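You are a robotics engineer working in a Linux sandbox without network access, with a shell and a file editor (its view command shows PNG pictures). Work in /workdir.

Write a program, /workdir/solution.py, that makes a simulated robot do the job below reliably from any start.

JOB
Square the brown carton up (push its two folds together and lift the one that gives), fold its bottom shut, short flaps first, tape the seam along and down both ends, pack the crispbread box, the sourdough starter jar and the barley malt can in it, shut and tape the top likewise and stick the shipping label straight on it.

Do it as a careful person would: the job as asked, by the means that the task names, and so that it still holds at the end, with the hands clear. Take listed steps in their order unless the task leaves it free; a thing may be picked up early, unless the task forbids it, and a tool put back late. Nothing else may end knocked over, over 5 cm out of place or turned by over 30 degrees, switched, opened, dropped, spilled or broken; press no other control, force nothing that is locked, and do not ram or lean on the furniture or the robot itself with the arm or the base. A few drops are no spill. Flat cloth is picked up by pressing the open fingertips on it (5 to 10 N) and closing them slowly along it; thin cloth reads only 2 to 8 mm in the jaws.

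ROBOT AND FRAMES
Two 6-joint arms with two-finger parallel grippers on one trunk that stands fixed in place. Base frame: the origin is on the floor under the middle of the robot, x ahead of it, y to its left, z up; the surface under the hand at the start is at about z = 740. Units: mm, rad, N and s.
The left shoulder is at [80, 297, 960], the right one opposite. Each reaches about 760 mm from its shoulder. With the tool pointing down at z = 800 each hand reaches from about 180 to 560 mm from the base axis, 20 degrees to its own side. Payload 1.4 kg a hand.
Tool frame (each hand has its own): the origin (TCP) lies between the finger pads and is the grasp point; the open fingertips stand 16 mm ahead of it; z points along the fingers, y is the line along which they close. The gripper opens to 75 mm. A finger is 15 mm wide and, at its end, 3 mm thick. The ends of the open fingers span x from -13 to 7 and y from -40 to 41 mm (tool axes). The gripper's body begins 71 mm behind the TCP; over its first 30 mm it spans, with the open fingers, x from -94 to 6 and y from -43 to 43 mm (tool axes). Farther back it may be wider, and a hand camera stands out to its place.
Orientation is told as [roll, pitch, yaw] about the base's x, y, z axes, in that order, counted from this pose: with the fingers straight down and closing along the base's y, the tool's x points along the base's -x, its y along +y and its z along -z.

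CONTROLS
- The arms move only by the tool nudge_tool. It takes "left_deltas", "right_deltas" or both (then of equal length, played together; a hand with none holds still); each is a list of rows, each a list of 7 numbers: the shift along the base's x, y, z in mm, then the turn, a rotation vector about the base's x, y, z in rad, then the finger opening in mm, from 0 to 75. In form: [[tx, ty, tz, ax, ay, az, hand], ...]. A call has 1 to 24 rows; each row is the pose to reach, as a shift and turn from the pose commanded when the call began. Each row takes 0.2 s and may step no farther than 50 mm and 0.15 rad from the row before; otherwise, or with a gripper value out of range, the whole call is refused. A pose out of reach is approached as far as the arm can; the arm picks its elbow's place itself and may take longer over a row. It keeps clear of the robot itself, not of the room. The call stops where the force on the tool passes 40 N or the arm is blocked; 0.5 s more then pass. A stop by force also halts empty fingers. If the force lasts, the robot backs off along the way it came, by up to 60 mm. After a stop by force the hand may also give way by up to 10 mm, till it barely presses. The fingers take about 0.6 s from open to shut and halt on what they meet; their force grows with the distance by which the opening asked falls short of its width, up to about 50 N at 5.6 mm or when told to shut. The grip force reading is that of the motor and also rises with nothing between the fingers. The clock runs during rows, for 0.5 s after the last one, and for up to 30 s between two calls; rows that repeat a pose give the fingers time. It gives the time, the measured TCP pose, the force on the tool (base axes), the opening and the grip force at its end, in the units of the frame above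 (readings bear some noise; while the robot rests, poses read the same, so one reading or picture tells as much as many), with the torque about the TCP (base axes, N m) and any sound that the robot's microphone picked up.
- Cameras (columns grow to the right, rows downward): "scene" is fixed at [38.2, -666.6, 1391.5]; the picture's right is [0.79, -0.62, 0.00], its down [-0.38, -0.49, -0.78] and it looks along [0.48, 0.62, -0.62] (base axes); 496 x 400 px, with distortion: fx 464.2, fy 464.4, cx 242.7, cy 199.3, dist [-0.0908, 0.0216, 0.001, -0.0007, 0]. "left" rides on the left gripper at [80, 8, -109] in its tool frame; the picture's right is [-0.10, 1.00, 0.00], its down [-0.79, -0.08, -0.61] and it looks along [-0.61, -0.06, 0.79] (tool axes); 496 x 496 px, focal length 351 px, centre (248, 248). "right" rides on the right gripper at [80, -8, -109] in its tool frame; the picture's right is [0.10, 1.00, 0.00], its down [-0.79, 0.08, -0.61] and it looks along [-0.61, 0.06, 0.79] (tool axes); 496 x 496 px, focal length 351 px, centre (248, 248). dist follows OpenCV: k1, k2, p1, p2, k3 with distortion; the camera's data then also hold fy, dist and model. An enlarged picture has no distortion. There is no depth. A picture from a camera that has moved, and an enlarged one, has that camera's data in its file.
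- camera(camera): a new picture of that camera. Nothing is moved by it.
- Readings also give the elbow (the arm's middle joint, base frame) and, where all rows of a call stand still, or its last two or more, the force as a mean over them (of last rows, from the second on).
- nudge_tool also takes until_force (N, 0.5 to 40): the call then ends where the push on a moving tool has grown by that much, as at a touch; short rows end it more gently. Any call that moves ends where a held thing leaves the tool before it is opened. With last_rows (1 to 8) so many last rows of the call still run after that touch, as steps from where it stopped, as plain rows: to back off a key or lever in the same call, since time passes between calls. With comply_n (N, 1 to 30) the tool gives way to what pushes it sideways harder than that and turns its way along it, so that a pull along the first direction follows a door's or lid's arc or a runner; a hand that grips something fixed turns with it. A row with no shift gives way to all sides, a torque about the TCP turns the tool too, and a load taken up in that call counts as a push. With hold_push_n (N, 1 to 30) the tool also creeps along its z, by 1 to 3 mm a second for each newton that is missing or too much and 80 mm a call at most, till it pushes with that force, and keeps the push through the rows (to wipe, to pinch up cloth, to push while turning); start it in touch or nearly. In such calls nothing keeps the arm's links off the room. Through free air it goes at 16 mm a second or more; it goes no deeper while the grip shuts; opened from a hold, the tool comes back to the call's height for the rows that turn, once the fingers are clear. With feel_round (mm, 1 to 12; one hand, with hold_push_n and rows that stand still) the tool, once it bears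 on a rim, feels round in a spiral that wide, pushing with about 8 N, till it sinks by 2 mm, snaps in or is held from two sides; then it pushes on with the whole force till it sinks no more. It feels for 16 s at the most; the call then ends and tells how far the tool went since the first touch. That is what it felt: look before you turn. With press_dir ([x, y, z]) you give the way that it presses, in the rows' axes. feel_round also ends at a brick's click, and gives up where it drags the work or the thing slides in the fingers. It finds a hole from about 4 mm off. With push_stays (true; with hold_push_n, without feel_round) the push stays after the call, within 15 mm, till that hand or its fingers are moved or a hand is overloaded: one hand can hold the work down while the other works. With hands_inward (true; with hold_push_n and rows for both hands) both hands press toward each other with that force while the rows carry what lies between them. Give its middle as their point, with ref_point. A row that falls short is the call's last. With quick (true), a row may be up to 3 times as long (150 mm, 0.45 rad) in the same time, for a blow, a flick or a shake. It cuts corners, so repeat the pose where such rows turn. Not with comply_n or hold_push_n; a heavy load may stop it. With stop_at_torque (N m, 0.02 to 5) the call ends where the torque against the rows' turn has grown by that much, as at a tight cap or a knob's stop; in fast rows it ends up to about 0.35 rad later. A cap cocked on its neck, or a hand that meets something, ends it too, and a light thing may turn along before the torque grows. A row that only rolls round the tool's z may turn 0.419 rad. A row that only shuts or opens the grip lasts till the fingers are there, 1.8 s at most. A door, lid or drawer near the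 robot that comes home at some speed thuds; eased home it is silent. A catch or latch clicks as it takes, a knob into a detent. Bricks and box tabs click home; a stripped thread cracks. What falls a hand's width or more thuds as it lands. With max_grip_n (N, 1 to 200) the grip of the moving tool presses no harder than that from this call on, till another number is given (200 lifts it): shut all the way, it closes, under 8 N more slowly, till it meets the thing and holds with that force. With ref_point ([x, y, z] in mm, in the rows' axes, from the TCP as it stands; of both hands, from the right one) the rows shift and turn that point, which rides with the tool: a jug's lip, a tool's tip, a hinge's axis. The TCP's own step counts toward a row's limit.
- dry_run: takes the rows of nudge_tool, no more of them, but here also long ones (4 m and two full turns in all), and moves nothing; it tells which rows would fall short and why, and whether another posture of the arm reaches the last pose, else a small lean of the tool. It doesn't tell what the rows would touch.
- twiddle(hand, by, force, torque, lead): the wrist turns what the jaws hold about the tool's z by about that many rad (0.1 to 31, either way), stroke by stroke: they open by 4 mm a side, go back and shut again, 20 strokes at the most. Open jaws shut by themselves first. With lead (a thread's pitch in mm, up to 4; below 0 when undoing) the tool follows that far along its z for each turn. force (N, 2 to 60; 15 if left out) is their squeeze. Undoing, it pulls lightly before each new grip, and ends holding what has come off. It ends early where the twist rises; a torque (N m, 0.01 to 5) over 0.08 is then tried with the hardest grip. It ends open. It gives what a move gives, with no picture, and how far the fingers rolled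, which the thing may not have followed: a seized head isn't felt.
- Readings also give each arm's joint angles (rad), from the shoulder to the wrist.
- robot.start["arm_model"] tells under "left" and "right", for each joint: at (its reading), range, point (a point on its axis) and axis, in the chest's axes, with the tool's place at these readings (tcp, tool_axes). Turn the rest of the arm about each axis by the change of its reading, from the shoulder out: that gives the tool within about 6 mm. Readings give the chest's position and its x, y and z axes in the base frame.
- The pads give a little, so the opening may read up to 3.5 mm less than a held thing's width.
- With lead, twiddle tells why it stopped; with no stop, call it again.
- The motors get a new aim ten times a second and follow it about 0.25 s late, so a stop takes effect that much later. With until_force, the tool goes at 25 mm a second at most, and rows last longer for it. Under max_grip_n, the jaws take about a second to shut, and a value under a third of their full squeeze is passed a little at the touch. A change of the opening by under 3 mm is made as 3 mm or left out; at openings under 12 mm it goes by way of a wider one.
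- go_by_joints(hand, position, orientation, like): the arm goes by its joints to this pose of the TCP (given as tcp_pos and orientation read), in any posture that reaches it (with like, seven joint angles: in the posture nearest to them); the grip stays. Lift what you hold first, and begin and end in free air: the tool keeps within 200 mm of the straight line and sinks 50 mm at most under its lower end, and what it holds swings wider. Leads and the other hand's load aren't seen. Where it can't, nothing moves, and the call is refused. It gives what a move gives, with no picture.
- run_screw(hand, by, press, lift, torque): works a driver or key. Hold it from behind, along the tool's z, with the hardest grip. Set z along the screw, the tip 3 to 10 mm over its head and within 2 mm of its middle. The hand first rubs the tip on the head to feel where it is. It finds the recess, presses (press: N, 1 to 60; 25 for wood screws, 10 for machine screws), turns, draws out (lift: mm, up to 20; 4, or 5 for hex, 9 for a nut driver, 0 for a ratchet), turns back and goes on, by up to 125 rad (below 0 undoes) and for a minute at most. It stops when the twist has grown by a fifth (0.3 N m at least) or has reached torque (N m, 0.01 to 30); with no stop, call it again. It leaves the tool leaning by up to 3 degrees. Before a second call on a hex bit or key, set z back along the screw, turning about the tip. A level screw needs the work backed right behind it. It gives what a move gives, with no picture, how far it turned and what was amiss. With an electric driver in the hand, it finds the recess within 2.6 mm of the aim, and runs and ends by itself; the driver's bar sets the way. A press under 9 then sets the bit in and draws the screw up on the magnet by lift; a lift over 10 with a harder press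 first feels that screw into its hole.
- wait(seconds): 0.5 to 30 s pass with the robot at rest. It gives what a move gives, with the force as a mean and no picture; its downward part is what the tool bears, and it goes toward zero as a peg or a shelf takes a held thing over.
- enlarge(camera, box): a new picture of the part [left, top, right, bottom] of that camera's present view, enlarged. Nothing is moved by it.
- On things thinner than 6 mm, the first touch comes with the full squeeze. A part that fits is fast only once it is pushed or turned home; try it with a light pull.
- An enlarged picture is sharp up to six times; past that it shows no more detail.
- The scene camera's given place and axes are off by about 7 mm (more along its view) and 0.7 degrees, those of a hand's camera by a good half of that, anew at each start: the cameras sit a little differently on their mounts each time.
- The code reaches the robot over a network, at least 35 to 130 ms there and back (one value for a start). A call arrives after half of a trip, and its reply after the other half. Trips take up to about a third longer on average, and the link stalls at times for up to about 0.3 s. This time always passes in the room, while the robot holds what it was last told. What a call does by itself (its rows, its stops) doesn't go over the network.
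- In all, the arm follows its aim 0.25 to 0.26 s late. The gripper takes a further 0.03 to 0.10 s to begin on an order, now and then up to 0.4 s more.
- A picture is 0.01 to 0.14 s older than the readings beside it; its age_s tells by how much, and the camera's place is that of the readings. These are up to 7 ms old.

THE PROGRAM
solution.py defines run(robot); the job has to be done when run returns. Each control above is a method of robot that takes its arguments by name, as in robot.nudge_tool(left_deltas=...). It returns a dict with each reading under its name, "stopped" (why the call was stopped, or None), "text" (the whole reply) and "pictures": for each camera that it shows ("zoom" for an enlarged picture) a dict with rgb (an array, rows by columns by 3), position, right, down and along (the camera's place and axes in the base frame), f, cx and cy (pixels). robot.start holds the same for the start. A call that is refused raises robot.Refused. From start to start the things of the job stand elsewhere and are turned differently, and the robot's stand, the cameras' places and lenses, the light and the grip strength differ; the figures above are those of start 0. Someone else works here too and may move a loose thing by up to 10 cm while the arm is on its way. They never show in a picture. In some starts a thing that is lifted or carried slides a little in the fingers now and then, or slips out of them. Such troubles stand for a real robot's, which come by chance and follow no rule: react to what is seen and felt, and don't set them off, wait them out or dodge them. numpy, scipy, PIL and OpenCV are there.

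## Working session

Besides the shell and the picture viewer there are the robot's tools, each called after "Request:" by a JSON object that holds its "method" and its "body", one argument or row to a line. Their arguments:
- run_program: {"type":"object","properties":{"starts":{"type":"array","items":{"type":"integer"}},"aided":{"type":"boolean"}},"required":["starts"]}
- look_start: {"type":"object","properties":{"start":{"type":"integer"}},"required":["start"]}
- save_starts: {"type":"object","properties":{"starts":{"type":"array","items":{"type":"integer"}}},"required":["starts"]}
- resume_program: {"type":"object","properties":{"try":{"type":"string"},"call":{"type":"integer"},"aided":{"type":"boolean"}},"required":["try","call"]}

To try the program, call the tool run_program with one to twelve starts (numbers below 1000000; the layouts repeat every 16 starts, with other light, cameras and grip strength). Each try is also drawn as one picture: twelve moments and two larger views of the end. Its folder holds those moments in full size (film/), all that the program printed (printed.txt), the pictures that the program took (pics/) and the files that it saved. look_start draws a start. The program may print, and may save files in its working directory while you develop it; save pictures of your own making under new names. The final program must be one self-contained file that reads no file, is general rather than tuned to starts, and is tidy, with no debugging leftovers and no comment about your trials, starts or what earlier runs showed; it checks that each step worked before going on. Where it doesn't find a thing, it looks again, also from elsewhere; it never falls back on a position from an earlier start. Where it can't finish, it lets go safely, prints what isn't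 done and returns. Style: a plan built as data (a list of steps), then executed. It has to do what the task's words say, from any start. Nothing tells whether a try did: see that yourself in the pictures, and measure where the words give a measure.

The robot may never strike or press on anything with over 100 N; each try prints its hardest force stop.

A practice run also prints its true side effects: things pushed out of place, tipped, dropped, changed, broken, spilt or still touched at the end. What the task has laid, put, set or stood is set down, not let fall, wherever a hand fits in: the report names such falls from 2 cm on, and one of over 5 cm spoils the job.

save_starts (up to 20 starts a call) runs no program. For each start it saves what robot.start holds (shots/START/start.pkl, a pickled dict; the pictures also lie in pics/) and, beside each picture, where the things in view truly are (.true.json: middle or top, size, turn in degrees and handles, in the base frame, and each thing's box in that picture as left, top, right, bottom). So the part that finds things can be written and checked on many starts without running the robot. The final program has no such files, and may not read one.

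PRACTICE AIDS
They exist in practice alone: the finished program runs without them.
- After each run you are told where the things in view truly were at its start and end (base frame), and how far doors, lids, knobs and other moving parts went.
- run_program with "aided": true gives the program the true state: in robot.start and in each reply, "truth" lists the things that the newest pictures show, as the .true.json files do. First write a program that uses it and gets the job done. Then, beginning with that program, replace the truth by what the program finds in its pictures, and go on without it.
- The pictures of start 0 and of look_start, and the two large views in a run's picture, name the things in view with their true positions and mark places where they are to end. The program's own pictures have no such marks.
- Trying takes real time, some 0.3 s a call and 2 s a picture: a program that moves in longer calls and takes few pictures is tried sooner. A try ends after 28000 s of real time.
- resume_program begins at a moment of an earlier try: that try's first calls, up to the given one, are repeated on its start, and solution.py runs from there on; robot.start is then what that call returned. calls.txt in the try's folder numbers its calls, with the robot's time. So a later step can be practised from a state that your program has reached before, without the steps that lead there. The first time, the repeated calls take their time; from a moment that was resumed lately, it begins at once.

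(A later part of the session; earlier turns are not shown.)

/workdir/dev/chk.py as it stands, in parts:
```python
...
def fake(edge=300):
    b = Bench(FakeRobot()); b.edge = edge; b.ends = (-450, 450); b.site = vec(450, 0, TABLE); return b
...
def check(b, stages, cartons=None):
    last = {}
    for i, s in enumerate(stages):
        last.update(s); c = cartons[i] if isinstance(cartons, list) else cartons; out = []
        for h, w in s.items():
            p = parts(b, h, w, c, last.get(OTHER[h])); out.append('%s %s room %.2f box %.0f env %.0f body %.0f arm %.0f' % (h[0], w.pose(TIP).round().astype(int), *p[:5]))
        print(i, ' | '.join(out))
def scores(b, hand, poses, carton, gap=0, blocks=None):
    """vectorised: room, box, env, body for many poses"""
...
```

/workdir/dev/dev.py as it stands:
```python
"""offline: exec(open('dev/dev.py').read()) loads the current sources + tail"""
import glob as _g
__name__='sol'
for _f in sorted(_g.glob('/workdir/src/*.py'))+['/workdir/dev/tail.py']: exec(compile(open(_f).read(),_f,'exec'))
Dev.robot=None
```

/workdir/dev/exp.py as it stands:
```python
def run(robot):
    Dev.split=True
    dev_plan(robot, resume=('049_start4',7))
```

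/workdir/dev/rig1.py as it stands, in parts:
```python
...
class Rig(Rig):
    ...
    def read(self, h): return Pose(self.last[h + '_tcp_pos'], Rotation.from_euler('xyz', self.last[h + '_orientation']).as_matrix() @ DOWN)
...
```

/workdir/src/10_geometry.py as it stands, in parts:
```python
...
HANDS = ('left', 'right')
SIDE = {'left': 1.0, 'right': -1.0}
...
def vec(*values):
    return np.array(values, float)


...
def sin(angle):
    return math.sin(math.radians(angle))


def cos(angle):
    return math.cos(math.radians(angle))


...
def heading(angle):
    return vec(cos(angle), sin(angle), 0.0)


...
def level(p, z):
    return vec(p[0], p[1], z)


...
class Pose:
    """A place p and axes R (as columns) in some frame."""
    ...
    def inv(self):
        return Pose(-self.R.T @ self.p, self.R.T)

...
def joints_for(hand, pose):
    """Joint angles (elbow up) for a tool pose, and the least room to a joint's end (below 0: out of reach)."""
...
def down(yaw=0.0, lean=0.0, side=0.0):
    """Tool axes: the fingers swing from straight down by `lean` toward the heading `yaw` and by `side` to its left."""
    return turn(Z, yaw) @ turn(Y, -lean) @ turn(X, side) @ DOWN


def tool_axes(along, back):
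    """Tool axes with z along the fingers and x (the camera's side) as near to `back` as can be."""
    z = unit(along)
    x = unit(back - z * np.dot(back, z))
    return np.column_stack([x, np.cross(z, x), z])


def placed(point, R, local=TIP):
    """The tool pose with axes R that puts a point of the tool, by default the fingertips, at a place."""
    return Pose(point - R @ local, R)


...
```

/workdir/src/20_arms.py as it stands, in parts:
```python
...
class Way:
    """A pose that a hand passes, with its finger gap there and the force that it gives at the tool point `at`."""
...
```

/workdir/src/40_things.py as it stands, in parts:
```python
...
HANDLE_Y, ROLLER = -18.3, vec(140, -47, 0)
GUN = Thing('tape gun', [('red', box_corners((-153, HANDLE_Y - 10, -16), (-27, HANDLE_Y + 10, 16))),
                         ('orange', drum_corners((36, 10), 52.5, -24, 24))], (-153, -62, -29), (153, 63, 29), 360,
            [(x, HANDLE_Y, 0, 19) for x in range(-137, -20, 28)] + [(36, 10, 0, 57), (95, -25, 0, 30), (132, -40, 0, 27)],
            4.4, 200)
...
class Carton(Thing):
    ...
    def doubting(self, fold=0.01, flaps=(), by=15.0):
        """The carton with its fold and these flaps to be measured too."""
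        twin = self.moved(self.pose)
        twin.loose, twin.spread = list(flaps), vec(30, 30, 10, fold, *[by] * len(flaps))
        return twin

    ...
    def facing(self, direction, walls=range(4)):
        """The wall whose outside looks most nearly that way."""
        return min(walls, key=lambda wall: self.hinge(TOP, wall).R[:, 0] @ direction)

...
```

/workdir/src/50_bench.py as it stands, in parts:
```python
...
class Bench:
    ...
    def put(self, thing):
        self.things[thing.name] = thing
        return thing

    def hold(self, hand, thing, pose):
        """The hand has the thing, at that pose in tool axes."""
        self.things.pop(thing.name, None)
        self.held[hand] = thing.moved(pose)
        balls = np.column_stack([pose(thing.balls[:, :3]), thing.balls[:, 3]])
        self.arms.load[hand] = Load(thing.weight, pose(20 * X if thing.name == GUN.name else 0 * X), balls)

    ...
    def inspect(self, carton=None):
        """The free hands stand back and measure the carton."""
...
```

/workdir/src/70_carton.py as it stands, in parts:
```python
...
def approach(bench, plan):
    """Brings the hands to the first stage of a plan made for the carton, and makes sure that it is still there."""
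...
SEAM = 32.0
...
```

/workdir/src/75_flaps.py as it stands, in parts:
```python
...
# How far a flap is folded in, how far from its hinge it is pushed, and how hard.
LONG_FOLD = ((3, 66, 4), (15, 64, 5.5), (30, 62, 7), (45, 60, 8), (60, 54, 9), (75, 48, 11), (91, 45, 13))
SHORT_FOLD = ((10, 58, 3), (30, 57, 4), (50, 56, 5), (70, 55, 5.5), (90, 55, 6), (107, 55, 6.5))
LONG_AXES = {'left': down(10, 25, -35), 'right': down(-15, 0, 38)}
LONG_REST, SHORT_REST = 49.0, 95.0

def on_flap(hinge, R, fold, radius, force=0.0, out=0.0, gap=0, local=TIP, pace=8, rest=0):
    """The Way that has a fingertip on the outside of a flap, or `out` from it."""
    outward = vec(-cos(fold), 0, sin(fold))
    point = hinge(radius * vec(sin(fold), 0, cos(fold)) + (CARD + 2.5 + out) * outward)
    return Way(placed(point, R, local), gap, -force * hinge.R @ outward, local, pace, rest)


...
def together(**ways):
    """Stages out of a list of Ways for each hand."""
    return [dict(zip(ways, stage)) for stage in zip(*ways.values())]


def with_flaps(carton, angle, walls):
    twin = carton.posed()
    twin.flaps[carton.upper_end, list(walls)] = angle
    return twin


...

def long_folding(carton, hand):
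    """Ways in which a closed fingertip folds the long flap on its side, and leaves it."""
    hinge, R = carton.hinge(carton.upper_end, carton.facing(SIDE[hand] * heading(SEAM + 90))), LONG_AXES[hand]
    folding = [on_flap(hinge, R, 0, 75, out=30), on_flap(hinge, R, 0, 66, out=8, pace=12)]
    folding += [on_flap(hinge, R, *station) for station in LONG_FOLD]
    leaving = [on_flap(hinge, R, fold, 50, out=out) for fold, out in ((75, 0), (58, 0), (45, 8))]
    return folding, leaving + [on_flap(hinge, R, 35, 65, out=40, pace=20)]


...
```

```bash
cd /workdir; W=170 dev/l | tail -42; rm -f tmp/a.png; python3 dev/mont.py last d=film c=4 s=0.8
```

```text
#### 050_start4
== step 7 after call 104 clock 190.7 real 0 fold the long bottom flaps
[105]  l tip=[380.6 130.9 1010.2] e=[-0.2 0.9 -0.8] eR=[-0.0 0.2 -0.4] F=[-4.2 2.4 -3.2] gap=55.8
[105]  r tip=[381.3 -25.3 1033.5] e=[0.5 0.0 4.1] eR=[0.5 -0.6 0.0] F=[1.9 2.5 0.1] gap=51.3
[106]  l tip=[390.4 125.7 992.0] e=[-1.6 -1.3 0.8] eR=[-0.2 0.0 -0.3] F=[5.2 -2.1 3.2] gap=0.0
[106]  r tip=[504.5 -64.5 989.9] e=[-2.3 -1.5 -1.2] eR=[-0.5 0.4 -0.3] F=[-3.7 -0.8 0.5] gap=0.0
[109] see carton [449.6 32.6 865.6] yaw -147.5 fold 87 flaps [[0, 95, 0, 95], [0, 0, 0, 0]] | err [1.2 -0.8 -0.4] 0.2deg fold 87 lb=91 rb=91 m=0.82 moved 0
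[110]  l tip=[401.4 112.3 978.3] e=[-3.2 2.8 -3.7] eR=[0.3 0.9 0.2] F=[-4.2 2.1 -2.2] gap=0.0
[110]  r tip=[490.6 -46.0 978.2] e=[-3.5 -1.6 -3.9] eR=[-0.2 1.0 0.3] F=[8.0 1.0 2.1] gap=0.0
[110]  true [448.4 34.3 866.0] ex[-84 -54   0] ey[   0    0 -100] yaw -147.3 fold 87 lbf=91 rbf=91
[111]  l tip=[413.1 100.2 982.3] e=[2.1 0.4 -0.2] eR=[-0.0 -0.3 0.3] F=[-7.0 4.8 -1.8] gap=0.0
[111]  r tip=[483.4 -34.0 980.5] e=[-4.6 0.5 -1.9] eR=[0.2 0.8 0.6] F=[10.5 -1.3 2.1] gap=0.0
[111]  true [446.2 37.4 866.0] ex[-86 -52   0] ey[   0    0 -100] yaw -148.8 fold 87 bbf=7 fbf=8 lbf=91 rbf=91
[112]  l tip=[419.6 89.6 979.6] e=[1.5 1.0 0.0] eR=[0.1 -0.2 0.4] F=[-7.6 7.3 1.0] gap=0.0
[112]  r tip=[479.8 -26.4 978.6] e=[-1.3 -3.0 -1.0] eR=[0.2 0.4 -0.1] F=[11.1 -3.0 2.9] gap=0.0
[112]  true [446.2 37.4 866.0] ex[-86 -52   0] ey[   0    0 -100] yaw -148.8 fold 87 bbf=14 fbf=18 lbf=91 rbf=91
[113]  l tip=[426.4 77.5 969.2] e=[0.3 1.6 -3.7] eR=[0.1 0.4 0.2] F=[-6.7 7.3 1.3] gap=0.0
[113]  r tip=[474.7 -19.1 964.5] e=[1.7 -8.1 -8.1] eR=[-1.4 0.6 -0.5] F=[11.5 -4.8 3.6] gap=0.0
[113]  true [441.7 43.2 866.0] ex[-87 -50   0] ey[   0    0 -100] yaw -150.1 fold 87 bbf=19 fbf=39 ftf=4 lbf=91 rbf=91
[114]  l tip=[427.8 73.3 949.0] e=[-4.7 7.4 -13.3] eR=[2.1 2.1 0.7] F=[-6.0 7.8 2.9] gap=0.0
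[114]  r tip=[465.3 -17.3 942.0] e=[-0.8 -16.0 -20.1] eR=[-3.9 2.0 -1.5] F=[9.0 -6.2 3.9] gap=0.0
[114]  true [432.4 55.4 866.0] ex[-90 -44   0] ey[   0    0 -100] yaw -153.9 fold 87 bbf=14 fbf=65 ftf=6 lbf=91 rbf=91
[115]  l tip=[427.0 72.4 927.3] e=[-8.3 10.8 -20.2] eR=[3.4 3.4 1.2] F=[0.0 3.7 6.3] gap=0.0
[115]  r tip=[455.3 -13.8 922.9] e=[-7.6 -16.8 -24.5] eR=[-5.7 2.6 -1.1] F=[4.3 -3.7 2.8] gap=0.0
[115]  true [424.5 65.7 866.0] ex[-92 -40   0] ey[   0    0 -100] yaw -156.5 fold 87 bbf=7 fbf=88 ftf=5 lbf=91 rbf=91
[116]  l tip=[430.2 67.4 915.0] e=[-5.9 6.8 -18.7] eR=[2.6 2.3 1.3] F=[0.9 -0.1 6.2] gap=0.0
[116]  r tip=[448.0 -4.3 916.4] e=[-14.0 -8.7 -17.1] eR=[-3.9 3.7 -0.3] F=[3.1 -3.1 12.0] gap=0.0
[116]  true [419.8 78.1 866.0] ex[-92 -38   0] ey[   0    0 -100] yaw -157.6 fold 88 bbf=6 btf=-7 fbf=90 ftf=6 lbf=91 rbf=91
[117]  l tip=[431.9 64.1 911.4] e=[-4.4 4.0 -9.5] eR=[1.8 1.9 1.0] F=[0.9 -0.8 14.4] gap=0.0
[117]  r tip=[434.0 -26.0 846.3] e=[-26.7 -28.7 -73.0] eR=[-11.4 9.1 -2.1] F=[0.4 0.0 0.3] gap=0.0
[117]  true [419.8 78.1 866.0] ex[-92 -38   0] ey[   0    0 -100] yaw -157.6 fold 88 bbf=6 fbf=90 ftf=6 lbf=91 rbf=91
[118]  l tip=[414.5 96.2 998.1] e=[2.4 -1.7 2.1] eR=[-0.3 -0.8 -0.1] F=[-0.2 -1.4 -3.6] gap=0.0
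[118]  r tip=[490.0 -33.2 999.5] e=[2.6 -0.3 3.6] eR=[0.0 -1.2 -0.3] F=[-10.1 -1.9 -3.0] gap=0.0
[119]  l tip=[377.2 86.0 1028.6] e=[2.8 1.6 -0.7] eR=[0.3 -0.4 0.0] F=[-2.4 3.2 -2.6] gap=74.7
[119]  r tip=[391.4 -70.8 1011.1] e=[0.2 -0.4 0.1] eR=[0.1 0.0 0.1] F=[4.7 2.4 2.8] gap=75.0
[122] see carton [420.6 76.8 865.6] yaw -157.5 fold 87 flaps [[50, 95, 56, 95], [0, 0, 0, 0]] | err [1.7 -1.4 -0.4] 0.0deg fold 87 bb=6 fb=49 lb=91 rb=91 m=0.69 moved 53
== step 8 after call 122 clock 215.2 real 48 END
/workdir/runs/050_start4 12 (2048, 960)
```

View /workdir/tmp/a.png

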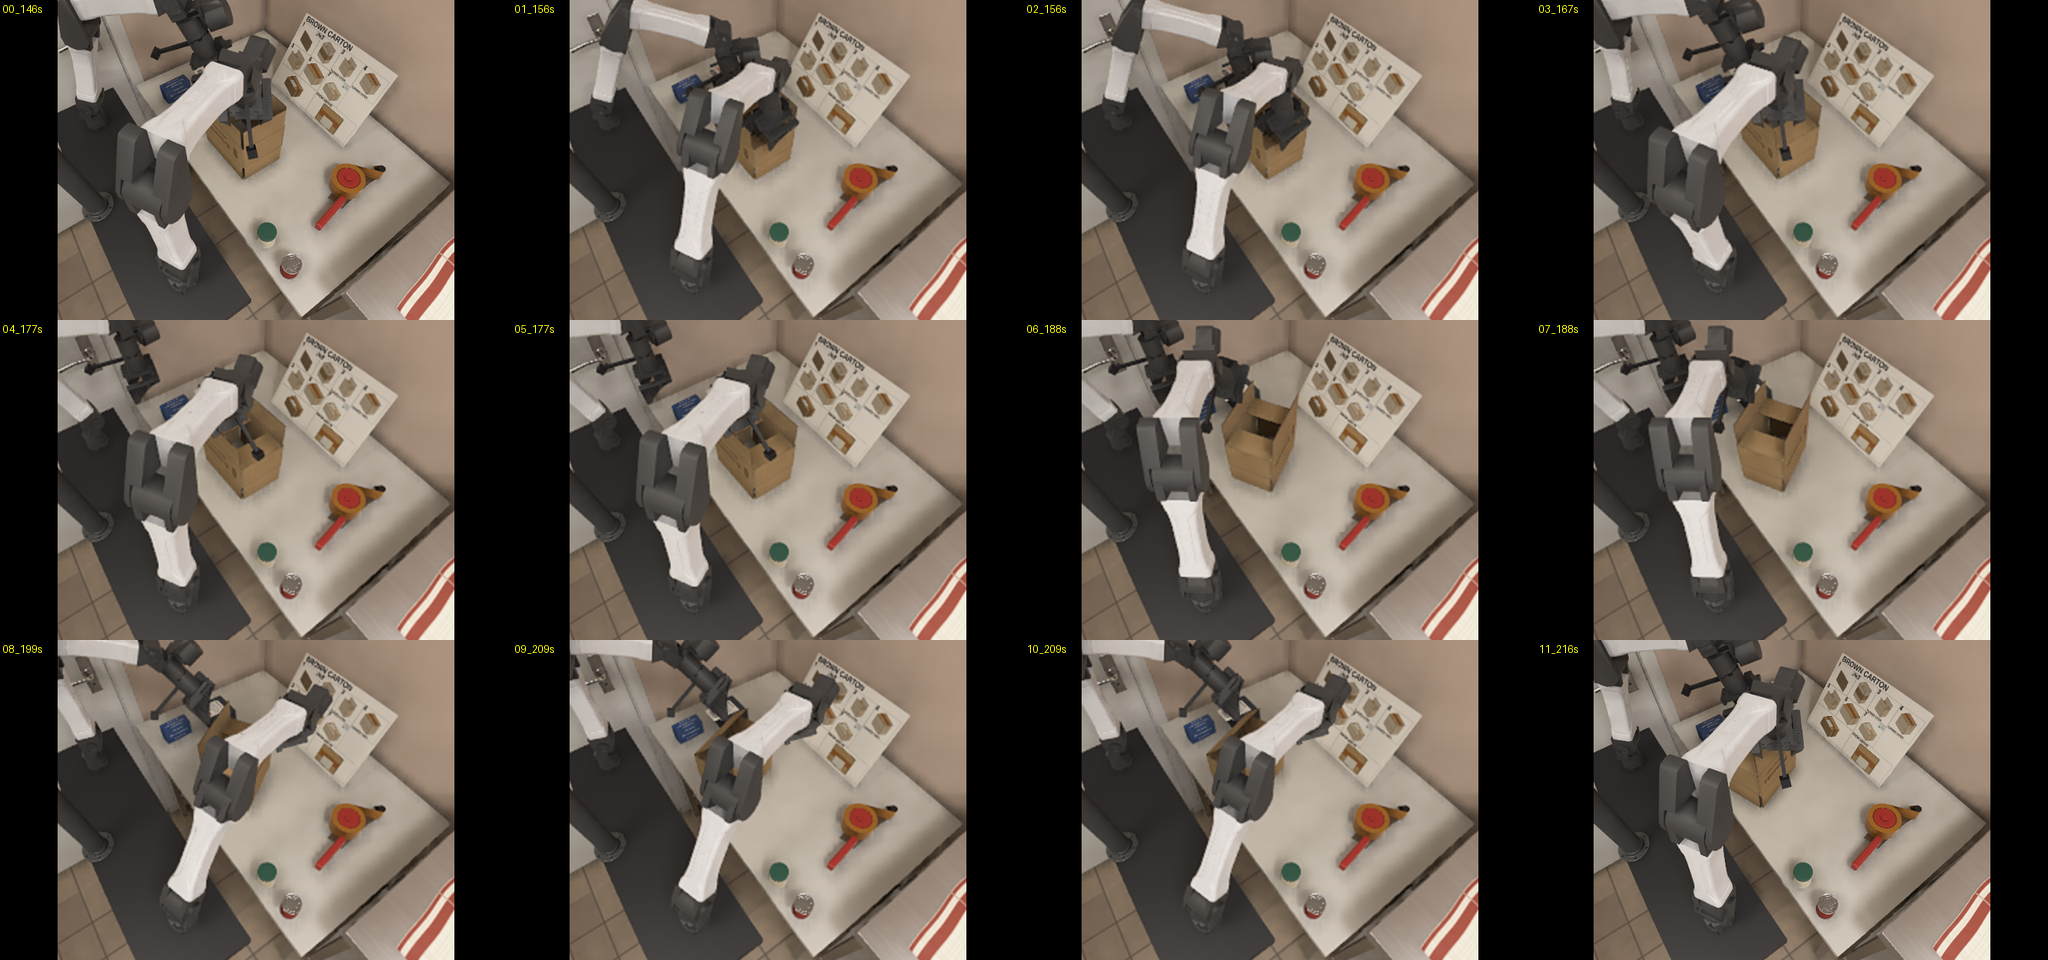

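```bash
cd /workdir; python3 - <<'E'
p='src/75_flaps.py'; s=open(p).read()
a=s.index("def long_folding(carton, hand):")
s=s[:a]+'''def on_long_flap(carton, hand, fold, radius, force=0.0, side=None, **more):
    """The Way that has a closed fingertip on the long flap of the hand's own side."""
    hinge = carton.hinge(carton.upper_end, carton.facing(SIDE[hand] * heading(SEAM + 90)))
    side = np.interp(fold, (45, 90), (8, 25)) if side is None else side
    return on_flap(hinge, down(SEAM, 27, -SIDE[hand] * side), fold, radius, force, **more)


def long_folding(carton, hand):
    """Ways that fold that flap down."""
    return [on_long_flap(carton, hand, 0, 75, out=25), on_long_flap(carton, hand, 0, 66, out=8, pace=12),
            *[on_long_flap(carton, hand, *station) for station in LONG_FOLD]]


def fold_second_long_flap(bench):
    """The right fingertip keeps its flap and the carton down while the left one folds; then both leave."""
    carton = bench.carton
    pushes = long_folding(carton, 'left')
    pin = on_long_flap(carton, 'right', 91, 50, 16)
    pins = [Way(pin.pose, 0, pin.force - 0.5 * level(push.force, 0)) for push in pushes]
    bench.arms.run(*together(left=pushes, right=pins)[1:])
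    bench.arms.run(*[{hand: on_long_flap(carton, hand, fold, radius, force, 25, out=out) for hand in HANDS}
                     for fold, radius, force, out in ((88, 50, 6, 0), (70, 50, 3, 0), (55, 52, 0, 0), (45, 55, 0, 10), (35, 65, 0, 40))])
    carton = with_flaps(carton, LONG_REST, (0, 2))
    bench.inspect(carton.doubting(fold=3, flaps=[(carton.upper_end, wall) for wall in (0, 2)]))


def fold_long_flaps(bench):
    """One after the other; for the first, the left fingertip backs the carton low on its own flap."""
    def stages(carton):
        stops = [on_long_flap(carton, 'left', 0, 75, 0, 25, out=25), on_long_flap(carton, 'left', 0, 30, 0, 25, out=8, pace=12)]
        stops += [on_long_flap(carton, 'left', 2, 30, force * cos(fold), 25) for fold, _, force in LONG_FOLD]
        return together(left=stops, right=long_folding(carton, 'right'))

    bench.arms.run(*approach(bench, stages)[1:], {'left': on_long_flap(bench.carton, 'left', 0, 35, 0, 25, out=12)})
    fold_second_long_flap(bench)
'''
s=s.replace("LONG_FOLD = ((3, 66, 4), (15, 64, 5.5), (30, 62, 7), (45, 60, 8), (60, 54, 9), (75, 48, 11), (91, 45, 13))","LONG_FOLD = ((3, 66, 3), (15, 65, 5.5), (30, 63, 6), (45, 60, 6.5), (60, 56, 7.5), (75, 52, 9), (91, 50, 13))")
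s=s.replace("LONG_AXES = {'left': down(10, 25, -35), 'right': down(-15, 0, 38)}\n","")
open(p,'w').write(s)
E
cat > tmp/sw.py <<'E'
exec(open('/workdir/dev/chk.py').read())
b=fake()
for mk in (upside,upright):
    c=mk(32,450,34,[0,92,0,92]); b.put(c)
    stops = [on_long_flap(c, 'left', 0, 75, 0, 25, out=25), on_long_flap(c, 'left', 0, 30, 0, 25, out=8, pace=12)]
    stops += [on_long_flap(c, 'left', 2, 30, force * cos(fold), 25) for fold, _, force in LONG_FOLD]
    if mk is upside: check(b,together(left=stops,right=long_folding(c,'right')),[with_flaps(c,f,[c.facing(-heading(122))]) for f in [0,0]+[l[0] for l in LONG_FOLD]])
    check(b,together(left=long_folding(c,'left'),right=9*[on_long_flap(c,'right',91,50,16)])[::2],None)
E
python3 tmp/sw.py; dev/build
```

```text
0 l [394 124 991] room 0.85 box 41 env 210 body 157 arm 183 | r [506 -56 991] room 0.34 box 35 env 106 body 97 arm 183
1 l [403 109 946] room 1.02 box 7 env 214 body 125 arm 150 | r [497 -41 982] room 0.41 box 19 env 115 body 106 arm 150
2 l [408 102 946] room 1.02 box -2 env 214 body 129 arm 130 | r [491 -32 982] room 0.42 box 18 env 121 body 107 arm 130
3 l [408 102 946] room 1.02 box -2 env 214 body 129 arm 117 | r [484 -20 981] room 0.44 box 18 env 128 body 109 arm 117
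4 l [408 102 946] room 1.02 box -2 env 214 body 129 arm 102 | r [476  -7 974] room 0.48 box 19 env 136 body 114 arm 102
5 l [408 102 946] room 1.02 box -2 env 214 body 129 arm 89 | r [470   3 963] room 0.53 box 20 env 142 body 122 arm 89
6 l [408 102 946] room 1.02 box -2 env 214 body 129 arm 91 | r [466   9 949] room 0.60 box 26 env 139 body 132 arm 91
7 l [408 102 946] room 1.02 box -2 env 214 body 129 arm 95 | r [464  12 935] room 0.65 box 29 env 129 body 141 arm 95
8 l [408 102 946] room 1.02 box -2 env 214 body 129 arm 96 | r [463  13 921] room 0.70 box 23 env 113 body 149 arm 96
0 l [394 124 991] room 0.48 box 99 env 229 body 138 arm 111 | r [463  13 921] room 0.70 box 99 env 113 body 149 arm 111
1 l [409 100 982] room 0.48 box 99 env 221 body 138 arm 81 | r [463  13 921] room 0.70 box 99 env 113 body 149 arm 81
2 l [424  75 974] room 0.47 box 99 env 206 body 138 arm 51 | r [463  13 921] room 0.70 box 99 env 113 body 149 arm 51
3 l [434  59 949] room 0.69 box 99 env 201 body 150 arm 41 | r [463  13 921] room 0.70 box 99 env 113 body 149 arm 41
4 l [437  55 921] room 1.09 box 99 env 189 body 135 arm 40 | r [463  13 921] room 0.70 box 99 env 113 body 149 arm 40
0 l [394 124 920] room 0.76 box 99 env 188 body 119 arm 111 | r [463  13 850] room 0.95 box 99 env 112 body 162 arm 111
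1 l [409 100 911] room 0.76 box 99 env 179 body 125 arm 81 | r [463  13 850] room 0.95 box 99 env 112 body 162 arm 81
2 l [424  75 902] room 0.75 box 99 env 171 body 134 arm 51 | r [463  13 850] room 0.95 box 99 env 112 body 162 arm 51
3 l [434  59 878] room 0.96 box 99 env 146 body 126 arm 41 | r [463  13 850] room 0.95 box 99 env 112 body 162 arm 41
4 l [437  55 850] room 1.02 box 99 env 117 body 111 arm 40 | r [463  13 850] room 0.95 box 99 env 112 body 162 arm 40
1796 lines
```

```bash
cd /workdir; sed -i "s/'left', 0, 75, 0, 25, out=25/'left', 0, 75, 0, 33, out=25/; s/'left', 0, 30, 0, 25, out=8/'left', 0, 30, 0, 33, out=8/; s/force \* cos(fold), 25)/force * cos(fold), 33)/; s/'left', 0, 35, 0, 25, out=12/'left', 0, 35, 0, 33, out=12/" src/75_flaps.py; dev/build
```

```text
1796 lines
```

Request:
{"method": "resume_program", "body": {
  "try": "049_start4",
  "call": 104,
  "aided": true
}}

```text
start 4: the program ran to its end; ended at 227 s after 31 calls; force stops 0; side effects: none; picture: runs/051_start4/film.png
truly, at the start (base frame, mm): crispbread box middle [374.0, 374.0, 773.0], turned -178.0 degrees; brown carton inside top [400.0, 75.0, 818.0], turned -90.0 degrees; sourdough starter jar middle [333.0, -216.0, 776.0], turned -179.0 degrees; barley malt can middle [304.0, -420.0, 775.0], turned 76.0 degrees; shipping label middle [520.0, 345.0, 815.0], turned -90.0 degrees; brown carton back bottom flap middle [356.0, -75.0, 751.0], turned to 0.0 degrees (shut 90.0, open 0.0); brown carton front bottom flap middle [356.0, 75.0, 742.0], turned to 0.0 degrees (shut 90.0, open 0.0); brown carton back wall middle [445.0, -75.0, 751.0], turned to 178.0 degrees (shut 90.0, open 0.0); brown carton left bottom flap middle [360.0, 110.0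, 748.0], turned to 0.0 degrees (shut 90.0, open 0.0); brown carton left wall middle [445.0, 110.0, 748.0], turned to 2.0 degrees (shut 90.0, open 0.0); brown carton back top flap middle [534.0, -75.0, 751.0], turned to 0.0 degrees (shut 90.0, open 0.0); brown carton left top flap middle [530.0, 110.0, 748.0], turned to 0.0 degrees (shut 90.0, open 0.0); brown carton front top flap middle [534.0, 75.0, 742.0], turned to 0.0 degrees (shut 90.0, open 0.0); label feeder middle [546.0, 345.0, 777.0], turned -90.0 degrees; bakery door lever middle [139.0, 586.0, 1021.0], turned to -0.0 degrees (shut 0.0, open 40.0)
truly, at the end (base frame, mm): brown carton middle [414.0, 101.0, 866.0], turned -150.0 degrees; crispbread box middle [374.0, 374.0, 773.0], turned -178.0 degrees; sourdough starter jar middle [304.0, -312.0, 776.0], turned -179.0 degrees; barley malt can middle [304.0, -420.0, 775.0], turned 76.0 degrees; shipping label middle [520.0, 345.0, 815.0], turned -90.0 degrees; brown carton front bottom flap middle [428.0, 76.0, 943.0], turned to 47.5 degrees (shut 90.0, open 0.0); brown carton right bottom flap middle [386.0, -6.0, 913.0], turned to 90.7 degrees (shut 90.0, open 0.0); brown carton back bottom flap middle [470.0, -9.0, 940.0], turned to 53.1 degrees (shut 90.0, open 0.0); brown carton right wall middle [353.0, -24.0, 866.0], turned to 87.4 degrees (shut 90.0, open 0.0); brown carton back wall middle [485.0, -36.0, 866.0], turned to 92.6 degrees (shut 90.0, open 0.0); brown carton left bottom flap middle [512.0, 71.0, 913.0], turned to 90.7 degrees (shut 90.0, open 0.0); brown carton right top flap middle [353.0, -24.0, 782.0], turned to -0.0 degrees (shut 90.0, open 0.0); brown carton back top flap middle [485.0, -35.0, 778.0], turned to 0.8 degrees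 (shut 90.0, open 0.0); brown carton front top flap middle [414.0, 100.0, 778.0], turned to 1.1 degrees (shut 90.0, open 0.0); label feeder middle [546.0, 345.0, 777.0], turned -90.0 degrees; red tape gun middle [589.0, -336.0, 769.0], turned 10.0 degrees
truly, parts that move: brown carton back bottom flap turns from 90 (shut) to 0 (open) degrees: 0 at the start, -1.4 to 90.3 on the way, 53.1 at the end; brown carton front bottom flap turns from 90 (shut) to 0 (open) degrees: 0 at the start, 0 to 90.3 on the way, 47.5 at the end; brown carton back wall turns from 90 (shut) to 0 (open) degrees: 178 at the start, 92.6 to 178 on the way, 92.6 at the end; brown carton left bottom flap turns from 90 (shut) to 0 (open) degrees: 0 at the start, 0 to 90.7 on the way, 90.7 at the end; brown carton left wall turns from 90 (shut) to 0 (open) degrees: 2 at the start, 2 to 87.4 on the way, 87.4 at the end; brown carton back top flap turns from 90 (shut) to 0 (open) degrees: 0 at the start, 0 to 4.9 on the way, 0.8 at the end; brown carton left top flap turns from 90 (shut) to 0 (open) degrees: 0 at the start, 0 to 1.2 on the way, 1.2 at the end; brown carton front top flap turns from 90 (shut) to 0 (open) degrees: 0 at the start, -3 to 1.1 on the way, 1.1 at the end
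```

```bash
cd /workdir; W=170 dev/l | tail -72 | sed 's/ eR=[^]]*]//; s/ ex\[.*yaw/ yaw/; s/ gap=0.0//' 
```

```text
[106]  l tip=[394.8 123.7 992.4] e=[0.1 0.7 1.2] F=[5.0 -1.4 3.3]
[106]  r tip=[505.6 -58.8 994.0] e=[1.4 -0.2 2.7] F=[-6.4 -1.6 -0.9]
[109] see carton [449.8 31.5 865.6] yaw -147.0 fold 86 flaps [[0, 95, 0, 95], [0, 0, 0, 0]] | err [1.4 -1.9 -0.4] 0.3deg fold 87 lb=91 rb=91 m=0.89 moved 1
[110]  l tip=[403.6 111.8 943.7] e=[-1.7 3.0 -2.4] F=[0.4 1.0 2.4]
[110]  r tip=[494.3 -47.3 980.4] e=[0.2 -1.7 -1.7] F=[9.5 3.5 3.8]
[110]  true [448.4 33.3 866.0] yaw -147.3 fold 87 lbf=91 rbf=91
[111]  l tip=[412.3 101.5 944.5] e=[1.8 0.4 -2.0] F=[-6.0 4.9 -1.8]
[111]  r tip=[485.1 -36.2 980.7] e=[-2.8 -0.2 -1.7] F=[9.9 1.3 3.1]
[111]  true [450.2 31.4 867.0] yaw -148.8 fold 87 bbf=5 lbf=91 rbf=91
[112]  l tip=[412.5 101.7 944.5] e=[2.1 0.6 -1.9] F=[-5.8 7.1 -3.2]
[112]  r tip=[478.8 -28.6 979.9] e=[-1.6 -3.9 -0.6] F=[7.8 -3.1 2.0]
[112]  true [448.8 32.7 866.0] yaw -149.3 fold 87 bbf=13 fbf=4 lbf=91 rbf=91
[113]  l tip=[412.8 101.7 944.2] e=[2.4 0.6 -2.2] F=[-5.7 6.9 -1.1]
[113]  r tip=[472.9 -19.2 976.3] e=[0.6 -7.2 2.6] F=[9.5 -2.5 6.9]
[113]  true [449.4 33.0 866.0] yaw -149.8 fold 87 bbf=24 fbf=4 lbf=91 rbf=91
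[114]  l tip=[412.9 101.5 944.3] e=[2.5 0.4 -2.1] F=[-6.1 6.8 -2.9]
[114]  r tip=[462.3 -1.1 961.3] e=[-3.3 0.7 -1.5] F=[9.6 0.8 6.8]
[114]  true [449.4 33.0 866.0] yaw -149.8 fold 87 bbf=49 fbf=4 lbf=91 rbf=91
[115]  l tip=[413.0 101.4 944.4] e=[2.6 0.3 -2.0] F=[-3.5 4.5 -2.8]
[115]  r tip=[456.8 8.8 946.4] e=[-4.9 4.5 -3.0] F=[7.0 2.1 5.9]
[115]  true [449.4 32.0 866.0] yaw -149.8 fold 87 bbf=66 fbf=4 lbf=91 rbf=91
[116]  l tip=[413.0 101.2 944.6] e=[2.6 0.1 -1.9] F=[-3.6 3.5 -2.2]
[116]  r tip=[455.8 11.1 923.6] e=[-4.0 4.3 -11.6] F=[1.2 0.5 7.0]
[116]  true [450.4 31.0 866.0] yaw -149.8 fold 87 bbf=90 lbf=91 rbf=91
[117]  l tip=[413.3 101.5 944.9] e=[2.9 0.3 -1.6] F=[-3.6 1.9 -1.3]
[117]  r tip=[456.7 10.0 923.5] e=[-2.5 1.8 2.0] F=[0.6 1.2 16.6]
[117]  true [450.4 31.0 866.0] yaw -149.8 fold 87 bbf=90 lbf=91 rbf=91
[118]  l tip=[406.3 110.6 954.4] e=[2.9 -1.3 3.0] F=[2.6 -2.7 0.6]
[118]  true [450.4 31.0 866.0] yaw -149.8 fold 87 bbf=90 lbf=91 rbf=91
[119]  l tip=[410.0 105.8 982.7] e=[4.3 -2.6 0.4] F=[-3.5 4.5 -2.6]
[119]  r tip=[456.6 10.2 924.0] e=[-2.6 1.9 2.5] F=[-1.9 0.4 18.3]
[119]  true [450.4 31.0 866.0] yaw -149.8 fold 87 bbf=90 lbf=91 rbf=91
[120]  l tip=[414.1 97.3 983.5] e=[2.1 -1.6 0.9] F=[-5.4 6.1 -2.6]
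[120]  r tip=[456.0 10.7 924.0] e=[-3.1 2.4 2.5] F=[0.0 -1.0 19.0]
[120]  true [450.4 31.0 866.0] yaw -149.8 fold 87 bbf=90 fbf=5 lbf=91 rbf=91
[121]  l tip=[421.2 85.5 981.9] e=[2.0 -2.0 1.3] F=[-7.2 9.0 -0.9]
[121]  r tip=[456.2 9.0 923.8] e=[-2.9 0.6 2.3] F=[-3.6 -3.7 17.6]
[121]  true [452.4 28.0 866.0] yaw -149.8 fold 87 bbf=90 btf=4 fbf=14 lbf=91 rbf=91
[122]  l tip=[426.8 75.3 978.3] e=[-0.8 0.7 4.5] F=[-6.0 8.1 3.8]
[122]  r tip=[456.5 8.5 923.7] e=[-2.7 0.3 2.2] F=[-3.0 -4.3 17.4]
[122]  true [452.4 28.0 866.0] yaw -149.8 fold 87 bbf=90 btf=5 fbf=24 lbf=91 rbf=91
[123]  l tip=[436.3 59.3 965.4] e=[2.2 -5.3 2.5] F=[-6.2 7.3 2.5]
[123]  r tip=[456.5 8.6 923.6] e=[-2.5 0.3 2.2] F=[-5.1 -3.8 17.3]
[123]  true [452.4 28.0 866.0] yaw -149.8 fold 87 bbf=90 btf=5 fbf=46 lbf=91 rbf=91
[124]  l tip=[442.0 50.2 950.6] e=[3.9 -8.2 1.1] F=[1.6 -2.3 6.9]
[124]  r tip=[456.3 9.2 923.9] e=[-2.7 0.9 2.4] F=[-0.4 -2.0 17.8]
[124]  true [452.4 28.0 866.0] yaw -149.8 fold 87 bbf=90 btf=4 fbf=64 lbf=91 rbf=91
[125]  l tip=[443.4 47.1 932.8] e=[3.6 -8.6 -2.8] F=[4.2 -4.0 5.9]
[125]  r tip=[455.5 11.2 923.7] e=[-3.4 2.6 2.1] F=[-0.4 0.8 18.1]
[125]  true [450.4 31.0 866.0] yaw -149.8 fold 87 bbf=90 fbf=82 lbf=91 rbf=91
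[126]  l tip=[441.1 48.5 923.2] e=[0.7 -6.1 1.8] F=[3.2 -3.1 12.9]
[126]  r tip=[455.7 11.4 923.8] e=[-3.2 2.8 2.1] F=[-0.3 -0.1 16.5]
[126]  true [449.4 32.0 866.0] yaw -149.8 fold 87 bbf=90 fbf=90 lbf=91 rbf=91
[127]  l tip=[442.4 48.9 925.0] e=[2.0 -5.8 1.0] F=[0.4 -1.9 -0.5]
[127]  r tip=[456.9 11.5 923.0] e=[-2.2 3.2 -1.2] F=[-5.4 -0.9 5.1]
[127]  true [449.4 32.0 866.0] yaw -149.8 fold 87 bbf=90 fbf=89 lbf=91 rbf=91
[128]  l tip=[440.1 52.4 944.0] e=[2.3 -6.3 4.8] F=[-0.2 -0.6 -1.1]
[128]  r tip=[458.0 9.5 938.8] e=[-3.6 5.3 -0.4] F=[-8.0 -2.3 0.3]
[128]  true [449.4 32.0 866.0] yaw -149.8 fold 87 bbf=74 fbf=70 lbf=91 rbf=91
[129]  l tip=[436.1 60.0 957.1] e=[1.5 -3.7 6.0] F=[-0.3 -0.8 -3.1]
[129]  r tip=[462.9 2.6 953.4] e=[-2.0 3.3 2.2] F=[-7.2 -1.6 -2.4]
[129]  true [449.4 32.0 866.0] yaw -149.8 fold 87 bbf=57 fbf=55 lbf=91 rbf=91
[130]  l tip=[428.0 72.7 966.5] e=[-0.1 -0.9 0.1] F=[-0.2 -1.5 -3.7]
[130]  r tip=[469.2 -6.8 970.6] e=[-2.2 3.6 3.9] F=[-10.1 -2.4 -3.8]
[130]  true [449.4 32.0 866.0] yaw -149.8 fold 87 bbf=53 fbf=48 lbf=91 rbf=91
[131]  l tip=[413.3 95.4 996.5] e=[0.3 -1.6 0.5] F=[1.1 -0.4 -2.5]
[131]  r tip=[486.1 -30.8 991.5] e=[-0.5 3.3 -4.3] F=[-6.5 -0.7 -2.3]
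[131]  true [449.4 32.0 866.0] yaw -149.8 fold 87 bbf=53 fbf=48 lbf=91 rbf=91
[132]  l tip=[374.8 82.6 1028.9] e=[0.3 -0.6 -0.5] F=[-3.7 3.0 -3.8] gap=74.7
[132]  r tip=[385.1 -77.4 998.9] e=[-5.8 -5.7 -11.7] F=[0.9 -1.2 -2.0] gap=75.0
[135] see carton [450.5 32.0 865.6] yaw -149.7 fold 88 flaps [[49, 95, 57, 95], [0, 0, 0, 0]] | err [1.1 0.0 -0.4] 0.1deg fold 87 bb=53 fb=48 lb=91 rb=91 m=0.92 moved 1
== step 8 after call 135 clock 226.7 real 71 END
```

```bash
cd /workdir
tail -42 runs/036_start4/solution.py | cut -c1-230; echo; tail -30 runs/035_start4/solution.py | cut -c1-230;  grep -n "grasp\|alpha\|GB\|def " runs/034_start4/solution.py | tail -12 | cut -c1-220
```

```text
import sys; sys.path.insert(0,'/workdir/dev')
from rig1 import *
def run(robot):
    quiet(); g=resume(robot,'035',137); t0=time.time()
    m=g.mem['m']; a=g.mem['a']; n=np.cross(Z,a); G=Pose(*g.mem['G']); L=G.inv()(ROLLER)
    def at(d,z,th=-70,k=0): return gun_at(m+a*d+Z*z+n*k,a,th)*G
    def sh(tag=''):
        S=g.pose('right')*G.inv(); r=S(ROLLER)-m; e=np.degrees(rotvec(g.pose('right').R@g.cmd['right'].R.T))
        print(tag,'roller',vec(r@a,r@n,r[2]).round(1),'eR',vec(e@a,e@n,e[2]).round(1),g.force('right')); g.box()
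    def go(d,z,f,th=-70,step=6):
        A=at(d,z,th); g.move(right=A,push={'right':at_point(A,L,f)},step=step); sh()
    g.move(left=Pose((400,400,900),down(0,20,0)))
    go(20,12,-5*Z+2*a,-100,8); go(80,12,-5*Z+2*a,-118,8); go(110,12,-4*Z+2*a,-128); go(122,8,-2*Z+1*a,-135);go(126,-5,-2*Z-1*a,-140); g.zoom('scene',m,400)
    go(125,-30,-2*Z-2*a,-142); go(125,-55,-2*Z-2*a,-142); g.zoom('scene',m,400)
    go(165,-55,0*a,-142); go(170,40,0*a,-125,15)
    g.move(right=[at(100,90,-110),at(-100,90,-80),at(-220,30,-60,60)]); g.zoom('scene',m,350)
    g.move(left=tip(m+a*150+Z*40,tool_axes(-a*0.85-Z*0.5,a))); g.pic('left')
    print(time.time()-t0)

import sys; sys.path.insert(0,'/workdir/dev')
from rig1 import *
def run(robot):
    quiet(); g=resume(robot,'034',116); t0=time.time()
    m=vec(420,-25.4,919.5); a=heading(126); n=np.cross(Z,a)
    G=Pose((455,-339,849.5),turn(Z,math.radians(84))).inv()*g.pose('right'); print(G.p,G.R); g.carry['right']=(4.4,G.inv()(vec(20,0,0))); L=G.inv()(ROLLER)
    RL=tool_axes(-a*0.5-Z*0.866,a)
    def at(d,z,th=-70,k=0): return gun_at(m+a*d+Z*z+n*k,a,th)*G
    g.move(left=[g.cmd['left'].shifted(a*20+Z*90),tip(m+a*45+Z*75,RL)],gap={'left':66})
    g.move(left=tip(m+a*45+Z*42,RL),step=10); g.show('',['left'])
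    for z,f,gap in ((25,8,62),(8,14,54),(0,18,50)):
        g.move(left=tip(m+a*45+Z*z,RL),step=6,push={'left':-f*Z},gap={'left':gap}); g.show('',['left']); g.box()
    dist=np.zeros(6)
    def sh(tag=''):
        S=g.pose('right')*G.inv(); r=S(ROLLER)-m; e=np.degrees(rotvec(g.pose('right').R@g.cmd['right'].R.T))
        print(tag,'roller',vec(r@a,r@n,r[2]).round(1),'eR',vec(e@a,e@n,e[2]).round(1),'dist',vec(dist[:3]@a,dist[:3]@n,*dist[2:3],dist[3:]@a,dist[3:]@n,dist[5])); g.box()
    def go(d,z,f,th=-70,step=6,gain=0.6):
        A=at(d,z,th); w=at_point(A,L,f+dist[:3]); w[3:]+=dist[3:]; g.move(right=A,push={'right':w},step=step)
        s=spring(g,'right',L)
        if np.any(f): s[:3]-=unit(f)*(unit(f)@s[:3])
        dist[:]+=gain*s; sh()
    A0,A1=g.cmd['right']*Pose(L),at(-185,-30)*Pose(L); g.move(right=[A0.toward(A1,k/12)*Pose(-L) for k in range(1,13)]); sh(); tr(g,'tape')
    go(-145,-55,0*a,step=10); go(-125.5,-55,3*a); go(-125.5,-30,3*a); go(-125.5,0,3*a); dist[:]=0; go(-123,12,1*a,gain=0); go(-108,12,-1*Z,gain=0); g.zoom('scene',m,400)
    go(-90,12,-5*Z,-75); go(-50,12,-5*Z,-85); g.zoom('scene',m,400); g.pic('right')
    g.move(left=tip(m+a*45+Z*25,RL),push={'left':0*Z},step=8); g.box()
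    g.move(left=Pose((420,330,960),down(0,20,0)))
    g.mem.update(m=m,a=a,G=(G.p,G.R),dist=dist); g.zoom('scene',m,400)
    print(time.time()-t0)
3:def run(robot):
5:    def both(p,pitch,out,a,side=35,k=.3): 
14:    G=grasp(24,-62,w=-2); P=gun*G
20:    G=grasp(15,-62,B=True,w=-2); P=gun2*G
```

```bash
cd /workdir; cut -c1-200 runs/036_start4/log.txt | head -60
```

```text
  >> heard: snap, rip, rip
 roller [43.4 -3.1 13.6] eR [-0.7 -2.9  2.4] [-1.8 -4.8 -1.8]
[139]  C[356, -68, 866] y-54 t90 | bbf=90 btf=0? bw=93 fbf=90 ftf=0? lbf=98 ltf=-0? lw=87 rbf=98 rtf=-0? rw=87
  >> heard: rip, rip
 roller [114.9  -6.   -6.5] eR [ 0.6 -4.2  2.7] [-0.1 -2.5 -5. ]
[140]  C[355, -67, 866] y-54 t90 | bbf=90 btf=0? bw=93 fbf=90 ftf=0? lbf=98 ltf=-0 lw=87 rbf=98 rtf=-0? rw=87?
 roller [147.6  -2.6 -14.2] eR [ 1.2 -5.3  3.7] [-0.5 -7.3 -7. ]
[141]  C[355, -67, 866] y-54 t90 | bbf=90 btf=0? bw=93 fbf=90 ftf=0? lbf=98 ltf=-0 lw=87 rbf=98 rtf=-0? rw=87?
 roller [140.8  -4.5  -5.9] eR [-0.  -3.4  1.6] [ 0.2 -7.3 -7.1]
[142]  C[355, -67, 866] y-54 t90 | bbf=90 btf=0? bw=93 fbf=90 ftf=0? lbf=98 ltf=-0 lw=87 rbf=98 rtf=-0? rw=87?
 roller [121.6   2.4 -11.3] eR [ 0.8 -0.3 -0.4] [ 0.9 -3.8 -3.2]
[143]  C[355, -67, 866] y-54 t90 | bbf=90 btf=0? bw=93 fbf=90 ftf=0? lbf=98 ltf=-0 lw=87 rbf=98 rtf=-0? rw=87?
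 roller [115.    4.3 -31.1] eR [ 0.9  0.5 -1.3] [-0.2  0.3 -1.8]
[145]  C[358, -72, 866] y-54 t90 | bbf=90 btf=0? bw=93 fbf=90 ftf=0? lbf=98 ltf=-0 lw=87 rbf=98 rtf=-0? rw=87?
 roller [113.4   5.4 -56.3] eR [ 0.9  0.9 -1.4] [-0.6 -0.3 -1.6]
[146]  C[359, -73, 866] y-54 t90 | bbf=90 btf=0? bw=93 fbf=90 ftf=0 lbf=98 ltf=-0 lw=87 rbf=98? rtf=-0? rw=87?
  >> right hand out of reach, approached as far as the arm can: row 7 (row 7: the arm would meet the other arm; short by 9.0 mm and 0.017 rad)
 roller [147.    6.9 -50.3] eR [ 0.   0.4 -1.7] [  1.8 -12.   -5.2]
[148]  C[359, -73, 866] y-54 t90 | bbf=90 btf=0? bw=93 fbf=90 ftf=0 lbf=98 ltf=-0 lw=87 rbf=98? rtf=-0? rw=87?
 roller [163.2   1.9  31.3] eR [ 0.8  0.7 -0.3] [-0.2  0.2 -7.2]
[149]  C[359, -73, 866] y-54 t90 | bbf=90 btf=0? bw=93 fbf=90 ftf=0? lbf=98 ltf=-0 lw=87 rbf=98 rtf=-0? rw=87?
  >> heard: snap
78.47691798210144
```

```bash
cd /workdir; cat > tmp/sw.py <<'E'
exec(open('/workdir/dev/chk.py').read())
b=fake()
def gun_at(point,s,th):
    u=cos(th)*s+sin(th)*Z; w=np.cross(Z,s); return placed(point,np.column_stack([u,np.cross(w,u),w]),ROLLER)
ST=((-150,-58,-72),(-125,-58,-72),(-125,0,-75),(-110,12,-78),(-50,12,-90),(0,12,-100),(60,12,-115),(110,12,-128),(125,0,-135),(125,-55,-135),(175,-55,-135),(190,10,-125))
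for mk,top in ((upside,919.5),(upright,848)):
  for seam,x,y in ((32,450,34),(32,470,60),(20,460,40),(45,450,60)):
    for al in (10,25):
      G=Pose((-50, HANDLE_Y, 0), tool_axes(vec(sin(al), 0, cos(al)), X))
      c=mk(seam,x,y,90); b.put(c); b.hold('left',GUN,G.inv()); s=heading(seam+180)
      P=[gun_at(vec(x,y,top)+d*s+z*Z,s,th)*G for d,z,th in ST]
      S=scores(b,'left',P,None,20)
      print(mk.__name__,seam,x,y,al,'room',(S[:,0]*100).round().astype(int),'env',S[:,2].min().round(),'body',S[:,3].min().round())
      if seam==32 and x==450 and al==10:
        for p in (P[1],P[5],P[9]): print('    tcp',p.p.round(),'q',(100*joints_for('left',p)[0]).round())
E
python3 tmp/sw.py
```

```text
upside 32 450 34 10 room [ 49  51  53  58  78 102  90  82  76  61  69  91] env -37.0 body 58.0
    tcp [ 629.  146. 1033.] q [  2.  68. 129.  -8.  55.   4.]
    tcp [ 446.   31. 1124.] q [ 45.  -7. 194. -10. 105. -28.]
    tcp [ 247.  -93. 1019.] q [136.  -3. 244. -71. 204. -73.]
upside 32 450 34 25 room [-27  15 -26 -16  89 115 119 102  86  86  74  87] env -24.0 body 78.0
upside 32 470 60 10 room [44 46 49 52 71 92 89 77 69 54 60 84] env -57.0 body 65.0
upside 32 470 60 25 room [-44 -27 -42 -30  81 107 117 103  93  78  79  93] env -24.0 body 83.0
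upside 20 460 40 10 room [-29  14 -22  19  54  71  87  67  54  37  39  68] env -53.0 body 62.0
upside 20 460 40 25 room [-86 -66 -79 -64  55  88 113  90  77  59  63  95] env 9.0 body 71.0
upside 45 450 60 10 room [ 60  63  66  71  98 103  94  96  85  81  74  81] env -4.0 body 61.0
upside 45 450 60 25 room [ 64  67  64  72 106 118 120  82  68  68  59  71] env -4.0 body 80.0
upright 32 450 34 10 room [49 51 53 58 78 88 67 60 58 46 51 70] env -37.0 body -2.0
    tcp [629. 146. 962.] q [  2.  76. 144. -31.  55.   4.]
    tcp [ 446.   31. 1052.] q [ 45.  -2. 217. -39. 105. -28.]
    tcp [247. -93. 948.] q [ 136.   22.  256. -108.  204.  -73.]
upright 32 450 34 25 room [ 29  57  43  62  89 115  92  86  82  71  74  87] env -37.0 body 11.0
upright 32 470 60 10 room [44 46 49 52 71 91 65 55 50 41 46 62] env -57.0 body 18.0
upright 32 470 60 25 room [-23  28  -1  39  83 107  89  79  73  61  70  89] env -48.0 body 12.0
upright 20 460 40 10 room [ 2 35 37 40 54 71 63 43 33 22 24 44] env -69.0 body 11.0
upright 20 460 40 25 room [-64 -44 -51 -34  69  88  85  64  54  40  45  69] env -12.0 body 11.0
upright 45 450 60 10 room [60 63 66 71 95 79 71 76 78 56 63 81] env -4.0 body 8.0
upright 45 450 60 25 room [ 64  67  71  77 106 107  98  82  68  68  59  71] env -4.0 body 11.0
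```

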